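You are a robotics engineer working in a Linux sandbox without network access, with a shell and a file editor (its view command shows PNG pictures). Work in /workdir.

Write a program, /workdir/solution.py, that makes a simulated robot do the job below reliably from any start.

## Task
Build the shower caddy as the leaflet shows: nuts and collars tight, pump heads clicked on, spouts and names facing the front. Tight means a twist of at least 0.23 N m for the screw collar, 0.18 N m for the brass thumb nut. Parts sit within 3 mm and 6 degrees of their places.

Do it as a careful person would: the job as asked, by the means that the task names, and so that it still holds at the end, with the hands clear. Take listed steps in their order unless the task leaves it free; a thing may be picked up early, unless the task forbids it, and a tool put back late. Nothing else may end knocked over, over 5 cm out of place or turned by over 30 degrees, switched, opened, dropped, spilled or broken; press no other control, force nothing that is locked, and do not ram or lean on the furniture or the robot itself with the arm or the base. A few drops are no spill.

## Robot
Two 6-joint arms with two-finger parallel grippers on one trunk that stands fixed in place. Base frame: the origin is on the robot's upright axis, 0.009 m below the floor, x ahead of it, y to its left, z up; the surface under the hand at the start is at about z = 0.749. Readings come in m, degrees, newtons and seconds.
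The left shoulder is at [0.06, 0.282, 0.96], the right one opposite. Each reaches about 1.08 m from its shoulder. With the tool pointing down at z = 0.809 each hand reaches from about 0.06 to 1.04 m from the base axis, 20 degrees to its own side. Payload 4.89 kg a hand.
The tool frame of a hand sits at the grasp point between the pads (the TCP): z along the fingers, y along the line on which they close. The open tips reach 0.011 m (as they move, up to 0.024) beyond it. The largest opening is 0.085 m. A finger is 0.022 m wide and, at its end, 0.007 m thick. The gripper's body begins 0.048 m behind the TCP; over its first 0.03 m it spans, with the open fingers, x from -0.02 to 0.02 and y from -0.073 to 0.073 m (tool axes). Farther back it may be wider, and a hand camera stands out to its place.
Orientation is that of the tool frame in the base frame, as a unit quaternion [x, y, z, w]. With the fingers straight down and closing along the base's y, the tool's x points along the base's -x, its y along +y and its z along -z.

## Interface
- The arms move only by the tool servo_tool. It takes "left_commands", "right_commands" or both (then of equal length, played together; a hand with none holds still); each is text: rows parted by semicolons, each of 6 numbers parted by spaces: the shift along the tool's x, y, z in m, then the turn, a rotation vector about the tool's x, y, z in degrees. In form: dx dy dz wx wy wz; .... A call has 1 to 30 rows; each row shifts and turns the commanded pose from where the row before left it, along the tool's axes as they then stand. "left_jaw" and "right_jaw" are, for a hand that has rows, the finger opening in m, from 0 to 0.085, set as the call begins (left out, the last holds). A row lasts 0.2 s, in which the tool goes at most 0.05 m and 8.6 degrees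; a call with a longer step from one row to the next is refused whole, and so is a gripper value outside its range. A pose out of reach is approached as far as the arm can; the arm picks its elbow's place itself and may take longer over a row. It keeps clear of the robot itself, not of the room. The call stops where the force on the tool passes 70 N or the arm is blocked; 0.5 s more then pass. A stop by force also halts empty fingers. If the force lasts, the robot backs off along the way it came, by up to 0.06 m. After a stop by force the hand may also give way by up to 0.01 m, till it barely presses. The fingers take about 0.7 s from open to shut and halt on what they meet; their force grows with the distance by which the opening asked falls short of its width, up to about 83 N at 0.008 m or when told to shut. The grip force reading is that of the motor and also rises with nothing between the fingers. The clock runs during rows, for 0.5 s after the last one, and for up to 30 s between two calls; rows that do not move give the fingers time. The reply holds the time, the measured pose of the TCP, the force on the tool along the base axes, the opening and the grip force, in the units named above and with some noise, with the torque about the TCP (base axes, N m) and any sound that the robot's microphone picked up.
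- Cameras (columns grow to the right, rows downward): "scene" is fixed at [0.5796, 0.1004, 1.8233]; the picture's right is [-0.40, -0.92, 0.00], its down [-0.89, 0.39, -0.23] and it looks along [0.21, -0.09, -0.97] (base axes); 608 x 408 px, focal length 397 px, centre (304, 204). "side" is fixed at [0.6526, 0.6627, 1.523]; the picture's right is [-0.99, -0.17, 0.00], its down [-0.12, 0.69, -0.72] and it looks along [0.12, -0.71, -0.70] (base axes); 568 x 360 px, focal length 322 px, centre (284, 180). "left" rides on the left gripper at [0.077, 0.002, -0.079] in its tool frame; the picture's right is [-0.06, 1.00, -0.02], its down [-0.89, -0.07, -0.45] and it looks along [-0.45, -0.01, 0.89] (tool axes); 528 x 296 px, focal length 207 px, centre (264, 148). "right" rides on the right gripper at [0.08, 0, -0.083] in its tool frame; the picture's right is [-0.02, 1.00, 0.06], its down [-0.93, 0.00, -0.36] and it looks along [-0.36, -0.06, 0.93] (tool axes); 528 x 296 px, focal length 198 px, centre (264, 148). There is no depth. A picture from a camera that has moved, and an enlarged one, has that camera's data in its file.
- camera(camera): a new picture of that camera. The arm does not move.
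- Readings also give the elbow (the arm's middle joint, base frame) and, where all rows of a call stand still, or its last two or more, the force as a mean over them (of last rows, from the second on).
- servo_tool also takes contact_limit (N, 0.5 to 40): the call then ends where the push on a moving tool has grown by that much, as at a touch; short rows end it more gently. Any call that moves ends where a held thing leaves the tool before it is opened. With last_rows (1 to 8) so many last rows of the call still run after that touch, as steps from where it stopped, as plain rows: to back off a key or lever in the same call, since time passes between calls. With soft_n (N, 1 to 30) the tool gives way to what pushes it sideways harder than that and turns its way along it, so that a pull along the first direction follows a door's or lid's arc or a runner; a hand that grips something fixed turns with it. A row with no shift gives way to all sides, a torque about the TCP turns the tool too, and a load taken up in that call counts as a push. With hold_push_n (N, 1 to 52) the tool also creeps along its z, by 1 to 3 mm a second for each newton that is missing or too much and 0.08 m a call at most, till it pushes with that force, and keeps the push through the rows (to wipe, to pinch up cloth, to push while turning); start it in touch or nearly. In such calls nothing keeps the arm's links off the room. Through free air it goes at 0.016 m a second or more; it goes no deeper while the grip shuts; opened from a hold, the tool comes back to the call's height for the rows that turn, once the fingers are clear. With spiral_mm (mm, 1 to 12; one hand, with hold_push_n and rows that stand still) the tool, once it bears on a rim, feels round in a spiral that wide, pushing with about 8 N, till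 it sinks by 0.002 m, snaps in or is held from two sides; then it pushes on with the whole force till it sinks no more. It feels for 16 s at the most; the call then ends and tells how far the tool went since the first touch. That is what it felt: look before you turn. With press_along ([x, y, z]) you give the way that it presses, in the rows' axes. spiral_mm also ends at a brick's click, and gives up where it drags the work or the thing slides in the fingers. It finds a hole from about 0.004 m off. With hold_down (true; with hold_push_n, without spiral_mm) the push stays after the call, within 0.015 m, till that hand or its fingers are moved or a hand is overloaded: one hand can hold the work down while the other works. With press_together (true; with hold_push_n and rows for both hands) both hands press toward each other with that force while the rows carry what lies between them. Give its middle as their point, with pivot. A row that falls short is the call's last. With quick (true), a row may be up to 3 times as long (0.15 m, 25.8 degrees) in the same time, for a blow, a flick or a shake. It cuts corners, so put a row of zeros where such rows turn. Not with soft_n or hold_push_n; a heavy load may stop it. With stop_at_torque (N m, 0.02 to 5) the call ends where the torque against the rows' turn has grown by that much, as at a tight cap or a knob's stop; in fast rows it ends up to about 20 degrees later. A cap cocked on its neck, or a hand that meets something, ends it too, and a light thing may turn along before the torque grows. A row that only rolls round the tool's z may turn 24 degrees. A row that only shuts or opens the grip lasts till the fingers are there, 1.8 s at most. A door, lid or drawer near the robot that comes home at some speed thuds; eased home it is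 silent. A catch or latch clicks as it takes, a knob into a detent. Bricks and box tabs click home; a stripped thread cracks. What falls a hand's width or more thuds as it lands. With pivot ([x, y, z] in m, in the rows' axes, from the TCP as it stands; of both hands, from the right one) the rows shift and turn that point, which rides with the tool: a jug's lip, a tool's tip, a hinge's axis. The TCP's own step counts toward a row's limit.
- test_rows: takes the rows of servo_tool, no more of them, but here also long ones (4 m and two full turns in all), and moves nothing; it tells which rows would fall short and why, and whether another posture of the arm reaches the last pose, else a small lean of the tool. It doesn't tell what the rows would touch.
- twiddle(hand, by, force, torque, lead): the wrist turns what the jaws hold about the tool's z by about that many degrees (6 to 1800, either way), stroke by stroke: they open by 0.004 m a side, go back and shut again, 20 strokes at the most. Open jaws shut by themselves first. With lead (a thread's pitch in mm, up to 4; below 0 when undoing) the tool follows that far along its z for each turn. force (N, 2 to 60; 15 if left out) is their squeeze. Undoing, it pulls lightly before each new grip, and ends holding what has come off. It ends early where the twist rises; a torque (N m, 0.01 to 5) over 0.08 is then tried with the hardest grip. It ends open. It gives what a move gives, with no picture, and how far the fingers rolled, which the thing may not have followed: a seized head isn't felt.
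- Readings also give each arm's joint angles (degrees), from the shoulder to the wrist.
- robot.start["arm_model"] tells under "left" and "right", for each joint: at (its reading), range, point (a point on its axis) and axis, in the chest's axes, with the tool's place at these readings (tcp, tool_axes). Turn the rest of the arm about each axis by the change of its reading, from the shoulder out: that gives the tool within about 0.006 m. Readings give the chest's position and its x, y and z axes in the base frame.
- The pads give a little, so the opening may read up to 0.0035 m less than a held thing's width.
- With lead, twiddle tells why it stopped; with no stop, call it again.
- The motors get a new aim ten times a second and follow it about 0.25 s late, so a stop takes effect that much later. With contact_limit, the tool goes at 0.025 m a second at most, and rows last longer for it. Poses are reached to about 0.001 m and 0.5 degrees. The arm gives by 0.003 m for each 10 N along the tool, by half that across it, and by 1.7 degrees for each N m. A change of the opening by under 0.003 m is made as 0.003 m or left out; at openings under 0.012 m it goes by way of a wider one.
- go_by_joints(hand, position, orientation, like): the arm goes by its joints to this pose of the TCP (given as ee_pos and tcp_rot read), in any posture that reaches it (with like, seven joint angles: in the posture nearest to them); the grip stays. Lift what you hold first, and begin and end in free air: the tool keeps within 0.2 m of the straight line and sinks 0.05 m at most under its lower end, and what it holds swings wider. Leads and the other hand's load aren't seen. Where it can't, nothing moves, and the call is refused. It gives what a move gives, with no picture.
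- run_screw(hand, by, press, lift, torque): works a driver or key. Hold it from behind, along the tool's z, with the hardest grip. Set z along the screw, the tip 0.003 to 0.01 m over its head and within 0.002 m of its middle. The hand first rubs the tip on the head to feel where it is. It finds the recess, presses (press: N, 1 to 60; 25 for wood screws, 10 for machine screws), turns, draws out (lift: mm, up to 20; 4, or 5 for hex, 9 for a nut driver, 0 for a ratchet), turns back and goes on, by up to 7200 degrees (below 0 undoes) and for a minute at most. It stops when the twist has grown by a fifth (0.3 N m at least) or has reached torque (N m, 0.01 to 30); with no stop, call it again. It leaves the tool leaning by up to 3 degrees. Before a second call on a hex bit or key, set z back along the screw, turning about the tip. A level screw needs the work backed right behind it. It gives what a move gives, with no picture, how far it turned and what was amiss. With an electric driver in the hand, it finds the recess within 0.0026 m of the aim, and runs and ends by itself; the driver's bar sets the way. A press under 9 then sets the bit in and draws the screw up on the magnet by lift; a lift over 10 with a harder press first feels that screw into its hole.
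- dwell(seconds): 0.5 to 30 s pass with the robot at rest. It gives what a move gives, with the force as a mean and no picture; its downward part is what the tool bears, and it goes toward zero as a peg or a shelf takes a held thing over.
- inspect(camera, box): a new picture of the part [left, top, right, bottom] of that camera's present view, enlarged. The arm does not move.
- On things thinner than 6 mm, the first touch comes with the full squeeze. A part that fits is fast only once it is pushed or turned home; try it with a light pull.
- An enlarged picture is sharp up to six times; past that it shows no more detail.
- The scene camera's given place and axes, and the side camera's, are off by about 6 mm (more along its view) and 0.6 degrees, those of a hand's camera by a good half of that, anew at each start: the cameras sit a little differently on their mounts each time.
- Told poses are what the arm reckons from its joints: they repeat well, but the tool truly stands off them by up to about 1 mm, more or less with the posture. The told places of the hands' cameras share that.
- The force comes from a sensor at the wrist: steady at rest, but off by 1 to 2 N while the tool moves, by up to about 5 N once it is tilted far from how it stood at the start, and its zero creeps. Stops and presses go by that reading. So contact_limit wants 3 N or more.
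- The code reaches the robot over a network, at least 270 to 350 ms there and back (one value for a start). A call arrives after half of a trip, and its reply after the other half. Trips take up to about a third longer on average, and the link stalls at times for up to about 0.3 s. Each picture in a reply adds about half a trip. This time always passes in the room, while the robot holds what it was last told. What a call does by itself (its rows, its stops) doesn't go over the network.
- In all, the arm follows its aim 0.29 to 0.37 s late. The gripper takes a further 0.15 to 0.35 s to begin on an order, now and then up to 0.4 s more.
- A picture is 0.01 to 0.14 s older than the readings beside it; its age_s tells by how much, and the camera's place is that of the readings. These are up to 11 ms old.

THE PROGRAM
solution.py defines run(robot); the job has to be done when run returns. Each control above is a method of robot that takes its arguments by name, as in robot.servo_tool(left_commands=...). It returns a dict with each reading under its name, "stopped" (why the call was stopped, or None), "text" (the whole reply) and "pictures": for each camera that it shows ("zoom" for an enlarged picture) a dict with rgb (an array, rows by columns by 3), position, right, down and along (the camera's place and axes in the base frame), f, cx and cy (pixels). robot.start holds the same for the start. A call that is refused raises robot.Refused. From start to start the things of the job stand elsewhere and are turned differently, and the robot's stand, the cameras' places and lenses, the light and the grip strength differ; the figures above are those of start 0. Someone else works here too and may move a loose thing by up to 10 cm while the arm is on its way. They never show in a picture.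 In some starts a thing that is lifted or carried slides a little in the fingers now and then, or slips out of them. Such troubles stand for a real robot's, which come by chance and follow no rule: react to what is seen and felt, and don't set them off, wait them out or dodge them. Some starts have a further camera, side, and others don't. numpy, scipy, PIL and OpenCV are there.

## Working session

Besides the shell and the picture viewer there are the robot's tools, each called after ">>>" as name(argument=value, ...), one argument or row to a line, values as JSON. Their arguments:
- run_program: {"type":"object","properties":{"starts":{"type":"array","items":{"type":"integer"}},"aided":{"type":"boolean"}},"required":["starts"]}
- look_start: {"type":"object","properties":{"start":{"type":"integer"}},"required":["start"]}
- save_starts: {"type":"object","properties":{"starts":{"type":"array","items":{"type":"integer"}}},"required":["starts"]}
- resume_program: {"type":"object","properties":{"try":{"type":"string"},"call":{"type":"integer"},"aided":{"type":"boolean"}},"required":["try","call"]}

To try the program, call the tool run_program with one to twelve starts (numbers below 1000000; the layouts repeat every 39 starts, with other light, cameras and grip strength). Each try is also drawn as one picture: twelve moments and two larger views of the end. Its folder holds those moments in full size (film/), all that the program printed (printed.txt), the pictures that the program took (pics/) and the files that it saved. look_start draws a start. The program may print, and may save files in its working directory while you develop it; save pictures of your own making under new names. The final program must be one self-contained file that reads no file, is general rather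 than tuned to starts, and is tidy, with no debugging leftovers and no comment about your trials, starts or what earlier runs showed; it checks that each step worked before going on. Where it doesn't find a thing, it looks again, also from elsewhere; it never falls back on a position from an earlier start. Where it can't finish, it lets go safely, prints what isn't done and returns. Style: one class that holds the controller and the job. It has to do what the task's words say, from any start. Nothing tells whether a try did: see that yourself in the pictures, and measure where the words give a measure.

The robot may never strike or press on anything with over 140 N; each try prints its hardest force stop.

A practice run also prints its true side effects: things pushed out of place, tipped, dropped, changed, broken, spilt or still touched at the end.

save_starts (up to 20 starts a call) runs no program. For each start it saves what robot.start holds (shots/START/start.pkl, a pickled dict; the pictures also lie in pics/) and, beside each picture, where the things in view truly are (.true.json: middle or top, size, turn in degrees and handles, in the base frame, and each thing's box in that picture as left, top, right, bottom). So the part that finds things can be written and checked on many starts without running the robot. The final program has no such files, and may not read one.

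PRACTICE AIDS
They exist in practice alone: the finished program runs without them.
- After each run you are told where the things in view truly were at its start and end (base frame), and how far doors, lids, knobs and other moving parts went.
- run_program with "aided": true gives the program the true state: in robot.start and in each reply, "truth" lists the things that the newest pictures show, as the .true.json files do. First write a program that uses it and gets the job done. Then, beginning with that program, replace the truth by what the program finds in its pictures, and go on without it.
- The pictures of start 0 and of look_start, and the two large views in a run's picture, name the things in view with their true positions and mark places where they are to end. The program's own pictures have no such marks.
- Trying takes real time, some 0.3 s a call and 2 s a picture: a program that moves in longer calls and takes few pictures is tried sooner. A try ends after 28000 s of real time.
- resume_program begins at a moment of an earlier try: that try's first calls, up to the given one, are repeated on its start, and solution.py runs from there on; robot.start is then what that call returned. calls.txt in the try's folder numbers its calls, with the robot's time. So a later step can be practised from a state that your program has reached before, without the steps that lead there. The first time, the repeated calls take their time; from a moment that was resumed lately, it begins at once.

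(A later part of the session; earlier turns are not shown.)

```bash
cd /workdir && cat dev/harness.py && cat dev/mk.sh && cat dev/ed.py
```

```text
# ======================= dev harness
import time as _t, pickle as _p, os as _os, traceback as _tb
np.set_printoptions(precision=1, suppress=True, linewidth=200)
_log = open('log.txt', 'w', buffering=1); _S = Record(n=0, c=None, k=0, t0=_t.time()); _os.makedirs('ov', exist_ok=True)
def _say(*a): print('%6.1f #%d' % (_S.c.reading['time_s'], _S.n), *a, file=_log)
def _P(p): return '%s h%.1f t%.1f' % (p[:3, 3], heading(p), np.degrees(np.arccos(min(1, p[2, 2]))))
class _R:
    def __init__(s, r): s.r = r; s.start = r.start; s.Refused = r.Refused
    def __getattr__(s, name):
        def f(**k):
            r = getattr(s.r, name)(**k); _S.n += 1
            if name == 'servo_tool':
                h = 'left' if 'left_commands' in k else 'right'
                ex = [l.replace("; the commanded pose now lies on the row's line, as far along as the tool got", '')[:170] for l in r['text'].split('\n') if not l.startswith(('left_', 'right_', 'chest', 'time_s', 'left joints', 'right joints'))]
                print('%6.1f #%d   .' % (r['time_s'], _S.n), h[0], k[h + '_commands'].count(';') + 1, *[a[:5] + '=%.3g' % v for a, v in k.items() if not isinstance(v, (str, list))], 1000 * np.array(r[h + '_ee_pos']), 'F', np.array(r[h + '_contact_force']), 'T', *r[h + '_wrist_torque'], 'gap %.1f %.0f' % (1000 * r[h + '_finger_gap'], r[h + '_gripper_force']), 'e%.0f s%.0f' % tuple(r[h + '_joint angles'][3::3]), *ex, file=_log)
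            elif 'truth' in r: _S.truth = r['truth']
            return r
        return f
def _draw(view, items, tag):
    im = cv2.resize((255 * view.light[..., ::-1] ** .42).clip(0, 255).astype('u1'), None, fx=1.5, fy=1.5, interpolation=cv2.INTER_CUBIC) if not hasattr(view, 'im') else view.im
    for (shape, pose, others), c in items:
        for u in project(view, apply(pose, seen_edges(view, shape, pose, view.blockers + others, 6)[:, :3])): cv2.circle(im, tuple(np.round(((u + .5) * 1.5 - .5) * 16).astype(int)), 14, c, -1, cv2.LINE_AA, 4)
    cv2.putText(im, '%d %s' % (view.n, tag), (4, 42 if hasattr(view, 'im') else 20), 0, .7, (0, 255, 255), 2); view.im = im
    cv2.imwrite('ov/%04d.jpg' % view.n, im)
def _wrap(name, before=None, after=None):
    f = getattr(CaddyBuilder, name)
    def g(s, *a, **k):
        m = before(s, *a, **k) if before else None; r = None
        try: r = f(s, *a, **k); return r
        except Exception as e:
            if not hasattr(e, 'told'): e.told = 1; _say('!!!', name, repr(e)[:200])
            raise
        finally:
            if after: after(s, m, r, *a, **k)
    setattr(CaddyBuilder, name, g)
_refine = refine
def refine(*a, **k):
    r = _refine(*a, **k); _S.clear = r[0]; return r
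def _dump(s, tag): _p.dump({k: v for k, v in vars(s).items() if k not in ('robot', 'grasps', 'lens', 'reading') and (k != 'floor' or tag == 'first')} | ({'lens': s.lens} if tag == 'first' else {}) | {'reading': {k: v for k, v in s.reading.items() if k != 'pictures'}}, open('ov/%s.pkl' % tag, 'wb'))
def _fit(s, m, r, views, thing, *a, **k):
    mid = Z * 115 * s.scale if thing.name == 'pump' else thing.middle
    _say('fit', thing.name, thing.colour, '%.2f' % _S.clear, _P(thing.pose), 'moved', apply(thing.pose - m, mid), turn_between(m, thing.pose), [v.n for v in views])
    for view in views: _draw(view, [((thing.shape, thing.pose, s.screens(thing, thing.pose)), (0, 0, 255))], '%s %.2f' % (thing.name, _S.clear))
_wrap('fit', lambda s, v, t, *a, **k: t.pose, _fit)
def _cg(s, m, r, view, *a):
    if not s.held: return
    t = s.held.thing; _say('grip', t.name, '%.2f' % _S.clear, 'foot', (s.held.offset - m)[:3, 3], turn_between(m, s.held.offset)); _draw(view, [((t.shape, s.in_hand(), []), (0, 255, 0))], 'held %.2f' % _S.clear)
_wrap('check_grip', lambda s, *a: s.held.offset, _cg)
_wrap('close_up', None, lambda s, *a, **k: _dump(s, '%04d' % _S.n)); _wrap('develop', None, lambda s, m, r, *a: setattr(r, 'n', _S.n))
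_wrap('reach_for', lambda s, t, p: _say('HOVER', t.name, t.colour, _P(t.pose), p.hand, 'tilt', p.pick.tilt, 'closing', p.pick.closing, p.place.closing, 'at', p.pick.point, 'cost %.0f' % p.cost))
_wrap('install', lambda s, st: _say('== STEP', st.name, st.colour, st.place, 'real %.0f cpu %.0f' % (_t.time() - _S.t0, _t.process_time())))
def _fl(s, *a):
    _say('LOOK s=%.4f z=%.1f' % (s.scale, s.table), 'missing', [(t.name, t.colour) for g in s.missing() for t in g]); _dump(s, 'first' if not _S.k else 'look%04d' % _S.n); _S.k += 1
_wrap('first_look', None, _fl); _wrap('review', lambda s, *a: _dump(s, 'pre%04d' % _S.n), _fl)
_wrap('base_move', None, lambda s, m, r: _say('BASE', _P(s.base.pose), '->', r and (_P(r.caddy.pose), [t.name for t in r.in_the_way], [(p.hand, p.pick.tilt) for p in r.plans], r.lift)))
_wrap('stroke_plan', None, lambda s, m, r, t: r and _say('SCREW', r[0], 'tilt', r[1].tilt, 'arc', 10 * len(r[2]) - 10))
_wrap('feel', None, lambda s, m, r, h, goal, *a, **k: _say('feel', r, (s.tool(h) - goal)[:3, 3]))
_wrap('seek', None, lambda s, m, r, seat: s.held and _say('SEEK', r, (s.in_hand() - seat)[:3, 3], turn_between(seat, s.in_hand())))
_wrap('peer_at', None, lambda s, m, r, *a: setattr(_S, 'views', r))
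def _ex(s, m, r, t, rough, w):
    if not r: return
    _say('EXAM', t.name, _P(rough), '->', r[0] and '%s %.2f %s' % (r[0].name, r[1].clear, _P(r[1].pose)), [v.n for v in _S.views])
    for v in _S.views: _draw(v, [((r[0].shape, r[1].pose, []), (0, 0, 255)) if r[0] else ((t.shape, rough, []), (255, 0, 255))], 'exam ' + t.name)
_wrap('examine', None, _ex)
_travel = CaddyBuilder.travel; _S.rng = None
def _tr(s, hand, goal, jaw=None):
    D = globals().get('DROP', [])
    if s.held and s.held.thing.name in D and not s.held.thing.astray:
        D.remove(s.held.thing.name); _S.rng = _S.rng or np.random.default_rng(int(s.table * 1000)); way = s.path(hand, goal, s.gap(hand))
        k = min(int(_S.rng.integers(3, 9)), max(len(way) - 3, 1)); s.lead(hand, way[:k]); _say('DROP', s.held.thing.name, _P(s.in_hand()))
        s.lead(hand, way[k:k + 4] or way[-1:], jaw=s.gap(hand) + 9); s.dropped()
    _travel(s, hand, goal, jaw)
CaddyBuilder.travel = _tr
_wrap('stopover', None, lambda s, m, r, *a: r and _say('STOP', _P(r[0])))
_wrap('faces_front', None, lambda s, m, r, v, t: _say('NAME', t.colour, r))
_wrap('twist', None, lambda s, m, r, h: _S.tw.append(r)); _S.tw = []
_wrap('tighten', lambda s, *a: _S.tw.clear(), lambda s, m, r, h, *a: _say('TIGHT', r, 'grip %.0f' % s.reading[h + '_gripper_force'], *_S.tw))
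_wrap('find_caddy', lambda s, *a: s.base.pose, lambda s, m, r, *a: _say('FOLLOW', (s.base.pose - m)[:3, 3], turn_between(m, s.base.pose)))
CaddyBuilder.TRIES = 3
for _n in ('take', 'insert', 'screw', 'click_on', 'bring_base', 'put_down', 'build'): _wrap(_n)
def run(robot):
    c = _S.c = CaddyBuilder(_R(robot))
    if 'STEPS' in globals(): c.steps = [s for i, s in enumerate(c.steps) if i in STEPS]
    if globals().get('LAX'):
        c.screw = lambda t: setattr(t, 'fast', True); ps = c.persist
        def lax(a, *k):
            r = ps(a, *k)
            if k and not r: _say('!!! GAVE UP', k[0].name); k[0].done = True; c.persist(c.free_hands); return k[0].name in ('nut', 'name', 'head', 'collar', 'tray')
            return r
        c.persist = lax
    try: c.build()
    except Exception: print(_tb.format_exc()[-1200:])
    _say('END real %.0f cpu %.0f' % (_t.time() - _S.t0, _t.process_time())); _dump(c, 'end')
def resumed(robot, run, tag):
    """builder with the pickled state of an earlier run"""
    d = '/workdir/runs/' + run.replace('_', '_start') + '/ov/'; r = _R(robot); now = robot.start
    r.start = _p.load(open('/workdir/shots/%d/start.pkl' % (int(run.split('_')[1]) % 39), 'rb')); c = _S.c = CaddyBuilder(r)
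    vars(c).update(_p.load(open(d + 'first.pkl', 'rb'))); vars(c).update(_p.load(open(d + ('%04d' % tag if isinstance(tag, int) else tag) + '.pkl', 'rb'))); c.note(now); _S.k = 0
    for t in c.things: vars(t).update({k: v for k, v in vars(c.new_thing(t.name, t.colour)).items() if k not in ('pose', 'seat', 'checked', 'fast', 'astray') or not hasattr(t, k)})
    _dump(c, 'first'); return c
#!/bin/bash
# dev build: solution.py = src + harness (+ optional extra line)
cd /workdir; cat src/*.py dev/harness.py > solution.py; echo "$1" >> solution.py; python3 -m py_compile solution.py
import glob
def sub(a,b):
    fs=[f for f in sorted(glob.glob('/workdir/src/*.py')) if a in open(f).read()]
    assert len(fs)==1 and open(fs[0]).read().count(a)==1,('matches',fs,a[:80])
    s=open(fs[0]).read(); open(fs[0],'w').write(s.replace(a,b))
def method(name,new):
    """replace a def (any indent) by new text; empty text deletes it"""
    import re
    hits=[]
    for f in sorted(glob.glob('/workdir/src/*.py')):
        s=open(f).read()
        for m in re.finditer(r'^( {0,4})def %s\(.*\n(?:\n*\1 .*\n)*'%name,s,re.M): hits.append((f,s,m))
    assert len(hits)==1,(name,len(hits))
    f,s,m=hits[0]; new=new.strip('\n')
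    open(f,'w').write(s[:m.start()]+new+'\n'+s[m.end():] if new else s[:m.start()].rstrip('\n')+'\n'+s[m.end():])
```

```bash
cd /workdir && cat src/g_job.py && cat src/f_move.py | head -250
```

```text
    # ------------------------------------------------------------ bringing the base within reach

    def awkwardness(self, poses):
        """How hard it is to build on the base in each of these poses, or to turn it round first."""
        points = apply(poses, self.scale * np.array([(0, 0, 0), *((x, ROW, 0) for x in COLUMNS)]))[..., :2]
        left, right = (np.maximum(length(points - (60, 420 * side)) - 880, 0) for side in HANDS.values())
        askew = abs(wrap(heading(poses) + 90))
        building = (0.4 * left + 0.6 * right)[..., 1:].mean(-1) + np.maximum(askew - 15, 0) / 2
        turning = 300 + 8 * np.maximum(np.minimum(left, right)[..., 0] - 16, 0)
        return np.where(askew > 45, turning, building)

    def distance_from_caddy(self, poses, thing):
        """How far a thing lies from the built caddy in each of these poses."""
        return distance(self.new_thing("caddy").shape, apply(inverse(poses) @ thing.pose, skin(thing.shape, 40))).min(-1)

    def base_goals(self):
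        """Some poses that it is worth moving the base to, the best first."""
        base, movable = self.base, [thing for thing in self.things if thing.name in self.MOVABLE]
        headings = np.r_[-125:-54:7, heading(base.pose) + np.arange(-14, 15, 7)]
        x, y, turn = (grid.ravel() for grid in np.meshgrid(range(660, 1000, 8), range(-220, 261, 20), headings))
        goals = frame(np.c_[x, y, 0 * x + self.table], np.outer(turn, Z))
        chart, sole = self.charts(base, *movable)[20], underside(base.shape[:1])
        for points in (sole[::9], sole):
            borne = np.all(self.floor[cells(apply(goals, 0.7 * points))] > self.table - 1, axis=-1)
            goals = goals[borne & (headroom(chart, apply(goals, points)) > -1)]
        lifted = headroom(self.floor, apply((goals + base.pose) / 2, sole)) < -1
        at_edge = self.floor[cells(apply(goals, 1.8 * sole))].min(-1) < self.table - 1
        effort = 0.1 * length((goals - base.pose)[:, :2, 3]) + 30 * lifted + 30 * at_edge
        effort += 20 * sum(self.distance_from_caddy(goals, thing) < 20 for thing in movable)
        gains = self.awkwardness(base.pose) - self.awkwardness(goals) - effort
        goals = goals[np.argsort(-gains)[:np.sum(gains > 12)]]
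        return goals[np.unique(np.geomspace(1, len(goals), 80).astype(int) - 1)] if len(goals) else []

    def in_the_way(self, caddy):
        """The parts that a planned caddy would cover or keep the hands from."""
        gaps = [(thing, self.distance_from_caddy(caddy.pose, thing)) for thing in self.others(self.base)]
        return [thing for thing, gap in gaps if gap < 15 or gap < 90 and thing.kind.grips and not self.options(
            thing, thing.pose, self.charts(self.base, thing, planned=[caddy]), self.APPROACH + 4)]

    def base_plans(self, goal, charts):
        """Plans that bring the base to a pose: for both hands at its posts or, to turn it round, for one at its middle."""
        picks, places = (self.options(self.base, pose, charts, self.APPROACH) for pose in (self.base.pose, goal))
        middle, *posts = self.base.kind.grips
        if length(turn_between(self.base.pose, goal)) > 70:
            return [pair({key: pick for key, pick in picks.items() if pick[1].hold is middle and pick[1].cost < 6}, places)]
        posts.sort(key=lambda post: -apply(goal, post.point)[1])
        return [pair({key: pick for key, pick in picks.items() if key[0] == hand and pick[1].hold is post}, places)
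                for hand, post in zip(HANDS, posts)]

    def base_move(self):
        """The best move of the base that can be made: where to, with what out of the way, how and how high."""
        caddy, charts = self.new_thing("caddy"), self.charts(self.base)
        for caddy.pose in self.base_goals():
            way = np.array(straight(self.base.pose, caddy.pose, 5, 2))
            hurdle = -headroom(charts[2], apply(way, underside(self.base.shape[:1]))).min()
            in_the_way = self.in_the_way(caddy)
            if all(thing.name in self.MOVABLE for thing in in_the_way):
                plans = self.base_plans(caddy.pose, charts)
                if all(plans) and (hurdle < 40 or len(plans) == 1):
                    return Record(caddy=caddy, in_the_way=in_the_way, plans=plans, lift=(hurdle + 25) * (hurdle > 2))
        return None

    def set_aside(self, thing, *planned):
        picks = self.picks(thing)
        stop, plan = self.stopover(thing, picks, picks, planned)
        self.reach_for(thing, plan)
        self.take(thing, plan)
        self.put_down(stop)

    def haul(self, goal, plans, lift):
        """Slides or carries the base to a pose with a hand at each post."""
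        base, holds, width = self.base, {plan.hand: plan.pick.pose for plan in plans}, plans[0].pick.width

        def ways(poses):
            return {hand: np.array(poses) @ holds[hand] for hand in HANDS}

        above = moved(base.pose, 55 * Z)
        self.lead_both({hand: self.path(hand, above @ holds[hand], 85) for hand in HANDS}, width + 2 * self.APPROACH)
        self.fit([self.close_up(hand, self.visible(base), 17) for hand in HANDS], base, 14)
        if self.lead_both(ways(straight(above, moved(base.pose, 52 * Z)) + straight(moved(base.pose, 52 * Z), base.pose, 4)),
                          contact_limit=8):
            raise RuntimeError("the fingers met something beside the posts")
        self.play({hand: [STILL] for hand in HANDS}, 0)
        if any(abs(self.gap(hand) - width + 1) > 3.5 for hand in HANDS):
            raise RuntimeError("the posts are not between the fingers")
        holds = {hand: inverse(base.pose) @ self.tool(hand) for hand in HANDS}
        goal = moved(goal, (base.pose - goal)[2, 3] * Z)
        start, end = moved(base.pose, (lift + 2) * Z), moved(goal, (lift + 2) * Z)
        try:
            self.lead_both(ways(straight(base.pose, start, 6) + straight(start, end, 10, 2)))
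        finally:
            heights = {hand: (self.tool(hand) - goal @ holds[hand])[2, 3] for hand in HANDS}
            self.lead_both({hand: straight(self.tool(hand), moved(self.tool(hand), -min(heights.values()) * Z), 4)
                            for hand in HANDS})
        base.pose = goal
        self.play({hand: [STILL] for hand in HANDS}, width + 2 * self.APPROACH)
        self.lead_both(ways(straight(goal, moved(goal, 55 * Z), 20)))

    def turn_round(self, goal, plan):
        """Lifts the base by its middle, turns it where nothing tall is near, and sets it down in a pose."""
        self.reach_for(self.base, plan)
        self.take(self.base, plan)
        tall = relief(self.floor, self.others(self.base)) > self.table + 45
        spots = frame(np.mgrid[-200:101:20, -100:101:20, :1].reshape(3, -1).T + goal[:3, 3])
        room = np.minimum(CELL * ndimage.distance_transform_edt(~tall)[cells(spots[:, :3, 3])], self.base.radius + 20)
        spot = spots[np.argmax(room - 0.1 * length((spots - goal)[:, :3, 3]))]
        for pose in (spot @ about(Z, heading(self.base.pose)), spot @ about(Z, heading(goal)), goal):
            self.carry(moved(pose, 60 * Z))
        self.steer(plan.hand, moved(goal, 15 * Z) @ inverse(self.held.offset))
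        self.feel(plan.hand, moved(goal, -10 * Z) @ inverse(self.held.offset), 25, 4)
        self.base.pose = goal
        self.let_go(plan.hand, 30)

    def bring_base(self):
        """Moves the base until it faces the robot and both hands can work on it."""
        for _ in range(7):
            move = self.base_move()
            if not move:
                return
            for thing in move.in_the_way:
                self.set_aside(thing, move.caddy)
            if move.in_the_way:
                continue
            if len(move.plans) == 1:
                self.turn_round(move.caddy.pose, *move.plans)
            else:
                self.haul(move.caddy.pose, move.plans, move.lift)
            self.follow_caddy(move.plans[0].hand, self.base.pose[:3, 3])

    # ------------------------------------------------------------ the steps

    def part_for(self, step):
        """The loose part for a step; like parts go to their seats in their order from left to right."""
        loose = sorted((thing for thing in self.known(step.name, step.colour) if not thing.seat),
                       key=lambda thing: -thing.pose[1, 3])
        if not loose:
            raise RuntimeError(f"no {step.name} is to be seen")
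        return loose

    def make_room(self, thing):
        """Sets aside the nearest loose part that keeps the hands from a thing."""
        for other in sorted(self.others(thing), key=lambda other: length((other.pose - thing.pose)[:2, 3]))[:3]:
            if other.name in self.MOVABLE and not other.seat and self.picks(other):
                return self.set_aside(other)
        raise RuntimeError(f"no hand can get at the {thing.name}")

    def deliver(self, step):
        """Takes a loose part to its seat, by way of the table where one grip will not do."""
        ways = []
        for rank, thing in enumerate(self.part_for(step)):
            picks, places = self.picks(thing), self.options(thing, self.seat(step), self.charts(thing), self.RELEASE)
            if thing.name in ("head", "name"):
                places = {key: way for key, way in places.items() if way[1].hold.width == thing.kind.grips[0].width}
            plan = pair(picks, places)
            cost = (plan.cost + 15 * rank if plan else 1000) - 1000 * thing.astray if picks else 2000
            ways.append((cost, thing, plan, picks, places))
        _, thing, plan, picks, places = min(ways, key=lambda way: way[0])
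        if not picks:
            return self.make_room(thing)
        if thing.name == "name" and not thing.checked:
            return self.read_name(thing)
        stop, plan = (None, plan) if plan else self.stopover(thing, picks, places)
        self.reach_for(thing, plan)
        self.take(thing, plan)
        if stop is None:
            self.insert(step)
        else:
            self.put_down(stop)

    def install(self, step):
        for _ in range(7):
            thing = next((thing for thing in self.things if thing.seat is step), None)
            if thing:
                break
            self.deliver(step)
        else:
            raise RuntimeError(f"the {step.name} does not get to its seat")
        if step.pitch and not thing.fast:
            self.screw(thing)
        elif step.sink and not thing.fast:
            self.click_on(thing)
        step.done = True

    def next_step(self):
        """Of the like steps that are due, the first whose part a hand can get at."""
        left = [step for step in self.steps if not step.done]
        return max((step for step in left if step.name == left[0].name), default=None, key=lambda step: any(
            not thing.seat and self.picks(thing) for thing in self.known(step.name, step.colour)))

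    def persist(self, action, *arguments):
        """Does something; after a mishap it frees the hands, looks again and tries anew. Returns whether it is done."""
        for attempt in range(self.TRIES):
            try:
                if attempt:
                    self.free_hands()
                if attempt and self.base:
                    self.review()
                action(*arguments)
                return True
            except (RuntimeError, self.robot.Refused) as mishap:
                print(f"Mishap: {mishap}")
        return False

    def free_hands(self):
        """Puts back what a hand still holds and lifts the hands clear."""
        if self.held and self.held.origin is not None:
            origin, self.held.origin = self.held.origin, None
            self.put_down(origin)
        self.held = None
        for hand in HANDS:
            if self.tool(hand)[2, 3] < self.table + 260:
                self.let_go(hand, 30)

    def withdraw(self):
        self.free_hands()
        self.station_both(*self.PARK)

    def build(self):
        if self.persist(self.first_look) and self.persist(self.bring_base):
            for step in iter(self.next_step, None):
                if not self.persist(self.install, step):
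                    break
        self.persist(self.withdraw)
        left = [" ".join(filter(None, (step.colour, step.name))) for step in self.steps if not step.done]
        print("Not done: " + ", ".join(left) if left else "The caddy is built.")


def run(robot):
    CaddyBuilder(robot).build()

    # ------------------------------------------------------------ moving

    def play(self, steps, jaw=None, **options):
        """Sends each hand its steps, one for each row. Returns whether a stop that was asked for ended them."""
        count = max(map(len, steps.values()))
        for first in range(0, count, 30):
            call = dict(options)
            for hand, each in steps.items():
                part = np.array([*each, *[STILL] * (count - len(each))][first:first + 30])
                rows = np.c_[part[:, :3, 3] / 1000, turn_between(STILL, part)]
                call[f"{hand}_commands"] = "; ".join(" ".join(f"{value:.6f}" for value in row) for row in rows)
                if jaw is not None:
                    call[f"{hand}_jaw"] = float(np.clip(jaw, 0, 85)) / 1000
            self.note(self.robot.servo_tool(**call))
            stopped = self.reading["stopped"]
            if self.held and "left the tool" in (stopped or ""):
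                self.dropped()
            if stopped and not set(options) - {"quick"}:
                raise RuntimeError(stopped)
            if stopped:
                return True
        return False

    def lead(self, hand, poses, rest=0, **options):
        """Leads a hand through the poses and lets it rest for some rows."""
        return self.play({hand: steps_along([self.tool(hand), *poses]) + [STILL] * rest}, **options)

    def steer(self, hand, goal, **options):
        self.lead(hand, eased(self.tool(hand), goal), **options)

    def feel(self, hand, goal, force=5, step=2.0):
        """Moves slowly to a pose. Returns whether a touch ended the move."""
        return self.lead(hand, straight(self.tool(hand), goal, step), contact_limit=force)

    def jaws(self, hand, opening):
        self.play({hand: [STILL]}, opening)

    def clearance(self, hand, opening, margin):
        """A function that tells how far the hand, with what it holds, could sink from each of some poses."""
        held = self.held if self.held and self.held.hand == hand else None
        chart = widened(relief(self.floor, self.others(held and held.thing)), margin)
        points = np.vstack([skin(finger_shape(opening), 8), HAND_SKIN]
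                           + ([apply(held.offset, underside(held.thing.shape))] if held else []))
        return lambda tools: np.minimum(headroom(chart, apply(tools, points)),
                                        headroom(chart, posture(hand, tools).underside))

    def vantages(self, hand, home, opening):
        """Poses to look from: one beside the home pose, if there is room for that, and the home pose."""
        clearance, shares, choices = self.clearance(hand, opening, 8), np.linspace(0.2, 1, 9), []
        for shift in (60, -60, 40, -40):
            way = moved(home, np.outer(shift * shares, home[:3, 1]))
            rise = max(np.max((4 - clearance(way)) / shares), 0)
            pose = moved(way[-1], rise * Z)
            arm = posture(hand, pose)
            if rise < 50 and arm.span < FULL_SPAN + 6 and abs(arm.spin) < FULL_SPIN + 2:
                choices.append((rise - 0.7 * abs(shift) + 0.01 * arm.span, pose))
        return [pose for _, pose in sorted(choices, key=lambda choice: choice[0])[:1]] + [home]

    def path(self, hand, goal, opening):
        """Poses that take a hand, and what it holds, over all that is in the way and down to the goal."""
        start, clearance = self.tool(hand), self.clearance(hand, opening, 12)

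        def room(tools):
            if self.held and self.held.hand == hand:
                return clearance(tools) - (30 if self.held.thing is self.base else 16)
            return np.minimum(clearance(tools) - 25, tools[:, 2, 3] - self.table - 170)

        way = route(hand, start, goal, room)
        poses = eased(start, way[0])
        for a, b in zip(way, way[1:]):
            poses += straight(a, b, 48, 8.4)
        return poses + eased(way[-1], goal)

    def travel(self, hand, goal, jaw=None):
        """Takes a hand to a pose through free air, after the other hand has made way."""
        for other in HANDS:
            if other != hand and length((self.tool(other) - station(other, *self.PARK))[:3, 3]) > 30:
                self.lead(other, self.path(other, station(other, *self.PARK), self.gap(other)))
        self.lead(hand, self.path(hand, goal, max(jaw or 0, self.gap(hand))), jaw=jaw)

    def lead_both(self, ways, jaw=None, **options):
        return self.play({hand: steps_along([self.tool(hand), *ways[hand]]) for hand in HANDS}, jaw, **options)

    def station_both(self, *place):
        self.lead_both({hand: self.path(hand, station(hand, *place), 85) for hand in HANDS}, 85)

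    def let_go(self, hand, rise):
        """Opens the fingers a little and lifts the hand."""
        self.held = None
        self.jaws(hand, self.gap(hand) + self.RELEASE + 1)
        self.steer(hand, moved(self.tool(hand), rise * Z))

    # ------------------------------------------------------------ planning

    def charts(self, *but, planned=()):
        chart = relief(self.floor, [*self.others(*but), *planned])
        return {margin: widened(chart, margin) for margin in (2, 5, 10, 20)}

    def options(self, thing, pose, charts, slack):
        """For a thing in this pose: the cheapest grasp and its cost, by hand and family."""
        if thing.name not in self.grasps:
            self.grasps[thing.name] = grasps(thing, self.scale)
        best = {}
        for width in {grasp.width for grasp in self.grasps[thing.name]}:
            group = [grasp for grasp in self.grasps[thing.name] if grasp.width == width]
            tools = self.off_table(pose @ np.array([grasp.pose for grasp in group]), width)
            for hand in HANDS:
                costs = strain(hand, tools, width + slack, charts, max(thing.kind.entry + 20, 40))
                for i in np.flatnonzero(np.isfinite(costs) & (abs(tools[:, 2, 1]) < 0.4)):
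                    if costs[i] < best.get((hand, group[i].family), [np.inf])[0]:
                        best[hand, group[i].family] = (costs[i], group[i])
        return best

    def picks(self, thing):
        return self.options(thing, thing.pose, self.charts(thing), self.APPROACH)

    def off_table(self, tools, width):
        """Tool poses raised as far as it takes for the pads to clear the table."""
        corners = np.array([(x, side * (width / 2 + 14), tip(width)) for x in (11, -11) for side in (1, -1)])
        lowest = apply(tools, corners)[..., 2].min(-1)
        return moved(tools, np.multiply.outer(np.clip(self.table + 0.8 - lowest, 0, 6), Z))

    def clearings(self, thing, poses, near, planned=()):
        """Each of these poses over the origin, shifted to the nearest point where the table has room for the thing."""
        spots = np.mgrid[600:900:12, -600:601:12, :1].reshape(3, -1).T
        heights = relief(self.floor, [*self.others(thing), *planned]) - self.table
        low, tall, edge = (CELL * ndimage.distance_transform_edt(bare)
                           for bare in (heights < 1, heights < 60, heights > -1))
        lack = np.maximum(38 - np.min([low, tall - 45, 2.5 * edge], axis=0), 0)
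        costs = [length(spots[:, :2] - near) + 30 * lack[cells(spots[:, None] + outline)].max(1)
                 for outline in apply(poses, skin(thing.shape, 16))]
        return list(moved(poses, spots[np.argmin(costs, axis=1)]))

    def stopover(self, thing, picks, places, planned=()):
        """A pose in which a thing can be put down to be taken anew, and the plan that gets it there."""
        poses = [thing.pose @ about(Z, 180)] if self.racked(thing, thing.pose) else []
        for rest in self.resting(thing, True):
            steady = apply(rest, thing.corners)[:, 2].min() < self.table + 1 and not 0.2 < abs(rest[2, 2]) < 0.99
            turns = np.arange(0, 360 / (thing.kind.sides if abs(rest[2, 2]) > 0.99 else 1), 30)
            for y in (0, thing.pose[1, 3]) if steady else ():
                poses += self.clearings(thing, about(Z, turns) @ rest, (700, y), planned)
        charts = self.charts(thing, planned=planned)
        stops = [(pose, self.options(thing, pose, charts, self.APPROACH)) for pose in poses]
        for _ in range(3):
            legs = [(pose, pair(picks, there), pair(there, places)) for pose, there in stops]
            ways = [(first.cost + second.cost - 40 * self.racked(thing, pose) - 50 * pose[2, 2], pose, first)
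                    for pose, first, second in legs if first and second]
            if ways:
                return min(ways, key=lambda way: way[0])[1:]
            places = {key: way for _, there in stops if pair(there, places) for key, way in there.items()}
        raise RuntimeError(f"no hand can bring the {thing.name} to its seat")

    # ------------------------------------------------------------ taking and placing

    def hover(self, hand, home, opening, thing, reach):
        """Brings the open hand to a pose over a thing and measures the thing on arriving."""
        poses = self.vantages(hand, reachable(hand, home), opening)
        self.travel(hand, poses[0], opening)
        self.fit(self.look_from(hand, poses, self.visible(thing), reach + 3), thing, reach)

    def reach_for(self, thing, plan):
        home = moved(thing.pose @ plan.pick.pose, np.clip(thing.radius, 40, 135) * Z)
        self.hover(plan.hand, home, plan.pick.width + self.APPROACH, thing, 14)

    def take(self, thing, plan):
        """Grips the thing that the hand hovers over."""
        hand, width = plan.hand, plan.pick.width
        goal = self.off_table(thing.pose @ plan.pick.pose, width)
        above = moved(goal, (self.tool(hand)[2, 3] - goal[2, 3]) * Z)
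        self.lead(hand, straight(self.tool(hand), reachable(hand, above))
                  + eased(reachable(hand, above), moved(goal, 20 * Z)))
        if self.feel(hand, goal, 6, 4) and self.tool(hand)[2, 3] > goal[2, 3] + 2.5:
            raise RuntimeError(f"the fingers met something beside the {thing.name}")
        asked = width - np.clip(thing.kind.force / self.strength + 0.5, 4, 12)
        self.jaws(hand, asked)
        if not -4.5 < self.gap(hand) - width < 2.5 or self.gap(hand) < 1.5:
            raise RuntimeError(f"the {thing.name} is not between the fingers")
        self.strength = self.reading[f"{hand}_gripper_force"] / np.clip(self.gap(hand) - asked, 3, 8)
        offset = inverse(self.tool(hand)) @ thing.pose
        nominal = inverse(plan.pick.pose)
        offset = moved(inverse(plan.place.pose), apply(offset - nominal, plan.pick.point) * (1, 0, 1))
        self.held = Record(thing=thing, hand=hand, offset=offset, point=plan.place.point, width=width,
                           origin=self.tool(hand) @ offset)

    def carry(self, pose):
        self.travel(self.held.hand, pose @ inverse(self.held.offset))
        self.held.thing.pose = self.in_hand()

    def in_hand(self):
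        return self.tool(self.held.hand) @ self.held.offset

    def dropped(self):
        thing = self.held.thing
        self.lose(thing, self.in_hand())
        self.held = None
        raise RuntimeError(f"the {thing.name} has slipped out of the fingers")

    def check_grip(self, view):
        """Measures how the held thing sits in the fingers."""
        held, thing, tool = self.held, self.held.thing, self.tool(self.held.hand)
        give = min(self.gap(held.hand) / held.width, 1) if thing.name == "bottle" else 1
        squash = tool @ np.diag([1, give, 1, 1]) @ inverse(tool)
        pose, closing = squash @ self.in_hand(), tool[:3, 1]
        axes = np.array([np.cross(closing, pose[:3, 2]), closing, pose[:3, 2]]).T
        pivot = apply(pose, held.point)
        clear, found = refine([view], thing, pose, (0.7, 0.4, 0.3, 0.2, 0.7, 1), axes, pivot)
        if clear < 0.7:
            swung = moved(pose, turn=np.outer(np.arange(-12, 13, 2), closing), pivot=pivot)
            _, guess = sweep(view, thing, swung, 8, axes[:, 0], view.blockers)
            slid = refine([view], thing, guess, (1, 1, 1, 0.3, 2, 3), axes, pivot)
            clear, found = slid if slid[0] > max(clear + 0.08, 0.5) else (clear, found)
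        if clear > 0.3:
            held.offset = inverse(squash @ tool) @ found
        elif self.gap(held.hand) < held.width - 3.5:
            self.dropped()

    def put_down(self, pose):
        """Stands the held thing on the table, or back in its rack."""
        hand, thing = self.held.hand, self.held.thing
        entry = thing.kind.entry * self.scale if pose[2, 3] > self.table + 3 and pose[2, 2] > 0.9 else 0
        self.carry(moved(pose, (entry + 10) * Z))
        view = self.close_up(hand, apply(self.in_hand(), thing.corners), 15)
        self.check_grip(view)
        if self.racked(thing, pose):
            _, pose = refine([view], self.new_thing("groove"), pose, (0.01, 1.5, 0.01, 0.01, 0.01, 1), pose[:3, :3],
                             others=[(thing.shape, self.in_hand())])
            if not self.seek(pose):
                return self.put_down(*self.clearings(thing, frame([self.table * Z], heading(pose) * Z), pose[:2, 3]))
        else:
            self.steer(hand, moved(pose, (entry + 4) * Z) @ inverse(self.held.offset))
            self.feel(hand, moved(pose, -Z) @ inverse(self.held.offset), 3)
        thing.pose, thing.astray = pose, pose[2, 2] < 0.99
        self.let_go(hand, 40)

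    def line_up(self, step):
        """Carries the held thing over its seat and measures both there."""
        hand, thing, host = self.held.hand, self.held.thing, self.host(step)
        entry = thing.kind.entry * self.scale
        above = moved(self.seat(step), (entry + 10) * Z)
        poses = self.vantages(hand, above @ inverse(self.held.offset), self.gap(hand))
        self.travel(hand, poses[0])
        mouth = apply(moved(above, -32 * Z), thing.corners * (1, 1, 0))
        views = self.look_from(hand, poses, np.vstack([mouth, apply(above, thing.corners)]), 14)
        self.check_grip(views[0])
        for view in views:
            view.blockers.append((thing.shape, view.tool @ self.held.offset))
        if within(views[0], project(views[0], mouth)).any():
            self.fit(views, host, 6)
```

```bash
cd /workdir && sed -n 251,460p src/f_move.py
```

```text
    def lower(self, hand, goal, kind):
        """Lowers the held thing until it is borne, not just rubbed. Returns whether it is in its seat then."""
        target, push = moved(goal, -Z), kind.push
        for _ in range(5):
            before = self.tool(hand)[2, 3]
            self.feel(hand, target, push, 2 if kind.entry < 50 else 4)
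            above = self.tool(hand)[2, 3] - goal[2, 3]
            if above < min(1.3 + kind.entry / 2, 5):
                return True
            if push > kind.push and before - self.tool(hand)[2, 3] < 1.5:
                break
            target, push = moved(self.tool(hand), -(above + 1) * Z), kind.push + 4
        return False

    def seek(self, seat):
        """Lowers the held thing into a seat. Where it catches, it is lifted and tried at the likeliest spot left.

        A spot is two shifts and the shift of the thing's ends by a turn, each in units of its play.
        """
        hand, thing, kind = self.held.hand, self.held.thing, self.held.thing.kind
        goal, turns = seat @ inverse(self.held.offset), 2.4 * (kind.sides < ROUND and thing.name != "head")
        units = kind.play * np.array([1, 1, np.degrees(1 / thing.corners[:, 0].max())])
        spots = np.moveaxis(np.mgrid[-4:4.1:0.4, -4:4.1:0.4, -turns:turns + 0.1:0.4], 0, -1)
        chance = np.exp(-0.5 * length(spots / (1.5, 1.5, 0.5 if thing.name == "name" else 1)) ** 2)
        self.steer(hand, moved(goal, (kind.entry * self.scale + 3) * Z))
        aim = goal
        for _ in range(10):
            if self.lower(hand, aim, kind):
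                return True
            dx, dy, dz = (self.in_hand() - seat)[:3, 3]
            tried = (dx, dy, turn_between(goal, self.tool(hand))[2] * (turns > 0)) / units
            chance *= 1 - 0.9 * np.exp(-length(spots - tried) ** 4)
            dx, dy, turn = units * spots.reshape(-1, 3)[ndimage.gaussian_filter(chance, 1.3).argmax()]
            aim = moved(goal, (dx, dy, 0), turn * Z, seat[:3, 3])
            self.lead(hand, [moved(self.tool(hand), 2 * Z), moved(aim, (dz + 2) * Z)])
        return False

    def insert(self, step):
        """Sets the held thing into its seat, lets go and looks whether it is there."""
        hand, thing = self.held.hand, self.held.thing
        for _ in range(3):
            self.line_up(step)
            if self.seek(self.seat(step)):
                break
        else:
            raise RuntimeError(f"the {thing.name} does not go in")
        thing.pose, thing.seat, thing.astray = self.seat(step), step, False
        if thing.name == "head" and self.press(hand):
            self.fasten(thing)
        self.let_go(hand, 40)
        self.confirm(hand, thing)

    def host(self, step):
        """The thing that guides a step's part into its seat."""
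        place = apply(self.base.pose, self.scale * step.place)
        return min((thing for thing in self.known(step.host) if thing.seat or thing is self.base),
                   key=lambda thing: length(thing.pose[:2, 3] - place[:2]))

    def seat(self, step):
        """The pose in which a step's part is let go."""
        pose, host = self.base.pose @ frame(self.scale * step.place), self.host(step)
        if host is not self.base:
            pose[:3, 3] = apply(host.pose, self.scale * (step.place - host.seat.place))
        return pose

    def confirm(self, hand, thing):
        """Checks by sight that a thing sits where it is meant to; if not, it counts as loose again."""
        meant, step = thing.pose, thing.seat
        try:
            view = self.locate(hand, thing, 5)
            if thing.name == "name" and not self.faces_front(view, thing):
                raise RuntimeError("the name faces the back")
            off = apply(thing.pose, thing.middle) - apply(meant, thing.middle)
            turn = turn_between(meant, thing.pose) * (1, 1, thing.kind.sides < ROUND)
            if length(off * (1, 1, 0.6)) > 3 or length(turn) > 4.5:
                raise RuntimeError(f"the {thing.name} sits askew")
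        except RuntimeError:
            thing.seat, thing.astray = (step, False) if thing.fast else (None, True)
            self.lost = apply(meant, thing.middle)
            raise

    # ------------------------------------------------------------ screwing and pressing

    def fast_pose(self, thing):
        """Where a seated thing is once it is screwed or pressed home."""
        return moved(self.seat(thing.seat), -thing.seat.sink * self.scale * Z)

    def fasten(self, thing):
        thing.pose, thing.fast = self.fast_pose(thing), True

    def stroke_plan(self, thing):
        """The hand, and the tool poses 10 degrees apart, of the handiest clockwise stroke round a thing."""
        charts, turns, choices = self.charts(thing), about(Z, -10 * np.arange(72)), []
        for grasp in self.grasps[thing.name]:
            for hand in HANDS if grasp.closing == 0 and grasp.hold is thing.kind.grips[0] else ():
                tools = turns @ grasp.pose
                placed = self.fast_pose(thing) @ tools
                costs = strain(hand, placed, grasp.width + self.RELEASE, charts, 30)
                runs, count = ndimage.label(np.isfinite(costs))
                choices += [(np.mean(costs[runs == run]) + grasp.cost + 900 / np.sum(runs == run), hand, grasp,
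                             tools[runs == run][:31]) for run in range(1, count + 1) if np.sum(runs == run) > 3]
        if not choices:
            raise RuntimeError(f"no hand can turn the {thing.name}")
        return min(choices, key=lambda choice: choice[0])[1:]

    def swing(self, hand, axis, angle, pace, sink=0.0):
        """Poses that take a hand clockwise round an upright axis."""
        shares = np.linspace(0, 1, int(abs(angle) / pace) + 2)[:, None]
        return list(moved(self.tool(hand), -sink * shares * Z, -angle * shares * Z, axis)[1:])

    def tighten(self, hand, axis, jaw, torque, angle):
        """Grips anew and turns bit by bit, by the angle at most. Returns whether the twist has passed the torque."""
        self.play({hand: [STILL] * 3}, self.gap(hand) + self.RELEASE)
        slack, twists = self.twist(hand), [0.0]
        self.jaws(hand, jaw)
        for count in range(int(angle / 3)):
            self.lead(hand, self.swing(hand, axis, 3, 2))
            twists.append(self.twist(hand) - slack)
            if min(twists[-2:]) > torque + 0.07 or (twists[-1] > torque + 0.22 and twists[-2] > 0.1):
                return True
            if count > 3 and max(twists) < 0.05:
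                break
        return False

    def screw(self, thing):
        """Runs a nut or collar down its thread stroke by stroke and tightens it."""
        step = thing.seat
        hand, grasp, arc = self.stroke_plan(thing)
        opening, span, pitch = grasp.width + self.RELEASE, 10 * (len(arc) - 1), step.pitch / 360
        facing = heading(self.base.pose) * Z
        self.hover(hand, frame(thing.pose[:3, 3] + 30 * Z, facing) @ arc[0], opening, thing, 5)
        axis = thing.pose[:3, 3]
        first, depth = frame(axis, facing) @ arc[0], axis[2] - self.fast_pose(thing)[2, 3]

        def swung():
            return (heading(first @ inverse(self.tool(hand))) + 20) % 360 - 20

        sunk, squeeze, firmness, tight = 0.0, np.clip(25 / self.strength, 3.5, 8), 26, False
        self.steer(hand, moved(first, 12 * Z))
        self.feel(hand, first, 8, 4)
        for _ in range(int(1.7 * step.sink / pitch / span) + 3):
            stroke = moved(np.array(self.swing(hand, axis, span, 8.4 if grasp.tilt else 23, pitch * span)), -Z)
            snug = self.lead(hand, [self.tool(hand)] * 2 + list(stroke), jaw=grasp.width - squeeze,
                             stop_at_torque=0.12 + 0.006 * abs(grasp.tilt))
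            squeeze = np.clip(squeeze * firmness / max(self.reading[f"{hand}_gripper_force"], 10), 3, 9)
            if snug and span - swung() > 30:
                before = swung()
                tight = self.tighten(hand, axis, grasp.width - squeeze, step.torque, min(span - before, 45))
                firmness *= 1.3 if swung() - before > 25 else 1
            if tight or firmness > 60:
                break
            sunk = min(sunk + pitch * swung(), depth)
            back = [self.tool(hand)] * 2 + self.swing(hand, axis, -swung(), 14 if grasp.tilt else 25)
            self.lead(hand, back + [moved(first, -sunk * Z)], jaw=opening, quick=True)
        self.let_go(hand, 30)
        thing.pose = moved(thing.pose, -(depth if tight else sunk) * Z)
        self.locate(hand, thing, 5)
        self.follow_caddy(hand, axis)
        if not tight or thing.pose[2, 3] > self.fast_pose(thing)[2, 3] + 2.8:
            raise RuntimeError(f"the {thing.name} does not get tight")
        self.fasten(thing)

    def follow_caddy(self, hand, pivot):
        """Looks from higher up whether the caddy has turned along."""
        landmark = self.landmark()
        above = frame(apply(landmark.pose, landmark.middle) * (1, 1, 0) + (0, 0, self.table + 260))
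        self.travel(hand, reachable(hand, above @ about(Y, -10) @ DOWN))
        self.find_caddy([self.close_up(hand, self.visible(landmark), 40)], pivot)

    def press(self, hand):
        """Presses straight down until something snaps, then eases off. Returns whether it snapped."""
        start, rest, snapped = self.tool(hand), self.force(hand)[2], False
        for _ in range(14):
            load, drift = self.force(hand)[2] - rest, (self.tool(hand) - start)[:3, 3]
            if snapped or load > 57 or drift[2] < -20:
                break
            shift = -drift * (1, 1, 0) - np.clip(0.3 * (60 - load), 3.5, 9) * Z
            self.lead(hand, straight(self.tool(hand), moved(self.tool(hand), shift), 4))
            snapped = "snap" in self.reading["text"]
        for _ in range(6):
            load = self.force(hand)[2] - rest
            if load > 4:
                self.lead(hand, straight(self.tool(hand), moved(self.tool(hand), 0.42 * load * Z), 8))
        return snapped

    def click_on(self, thing):
        """Presses a head that stands on its stem down with the shut fingertips."""
        top = Record(name="head top", kind=HEAD_TOP, shape=thing.shape)
        choices = self.options(top, moved(thing.pose, -20 * Z), self.charts(thing, *self.known("pump")), 0)
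        plan = pair(choices, choices)
        if not plan:
            raise RuntimeError("no hand can press the head")
        self.hover(plan.hand, moved(thing.pose @ plan.pick.pose, 25 * Z), 0, thing, 5)
        self.steer(plan.hand, moved(thing.pose @ plan.pick.pose, 6 * Z))
        self.feel(plan.hand, moved(thing.pose @ plan.pick.pose, -6 * Z), 4)
        snapped = self.press(plan.hand)
        self.steer(plan.hand, moved(self.tool(plan.hand), 30 * Z))
        if not snapped:
            raise RuntimeError("the head does not click on")
        self.fasten(thing)
        self.confirm(plan.hand, thing)
```

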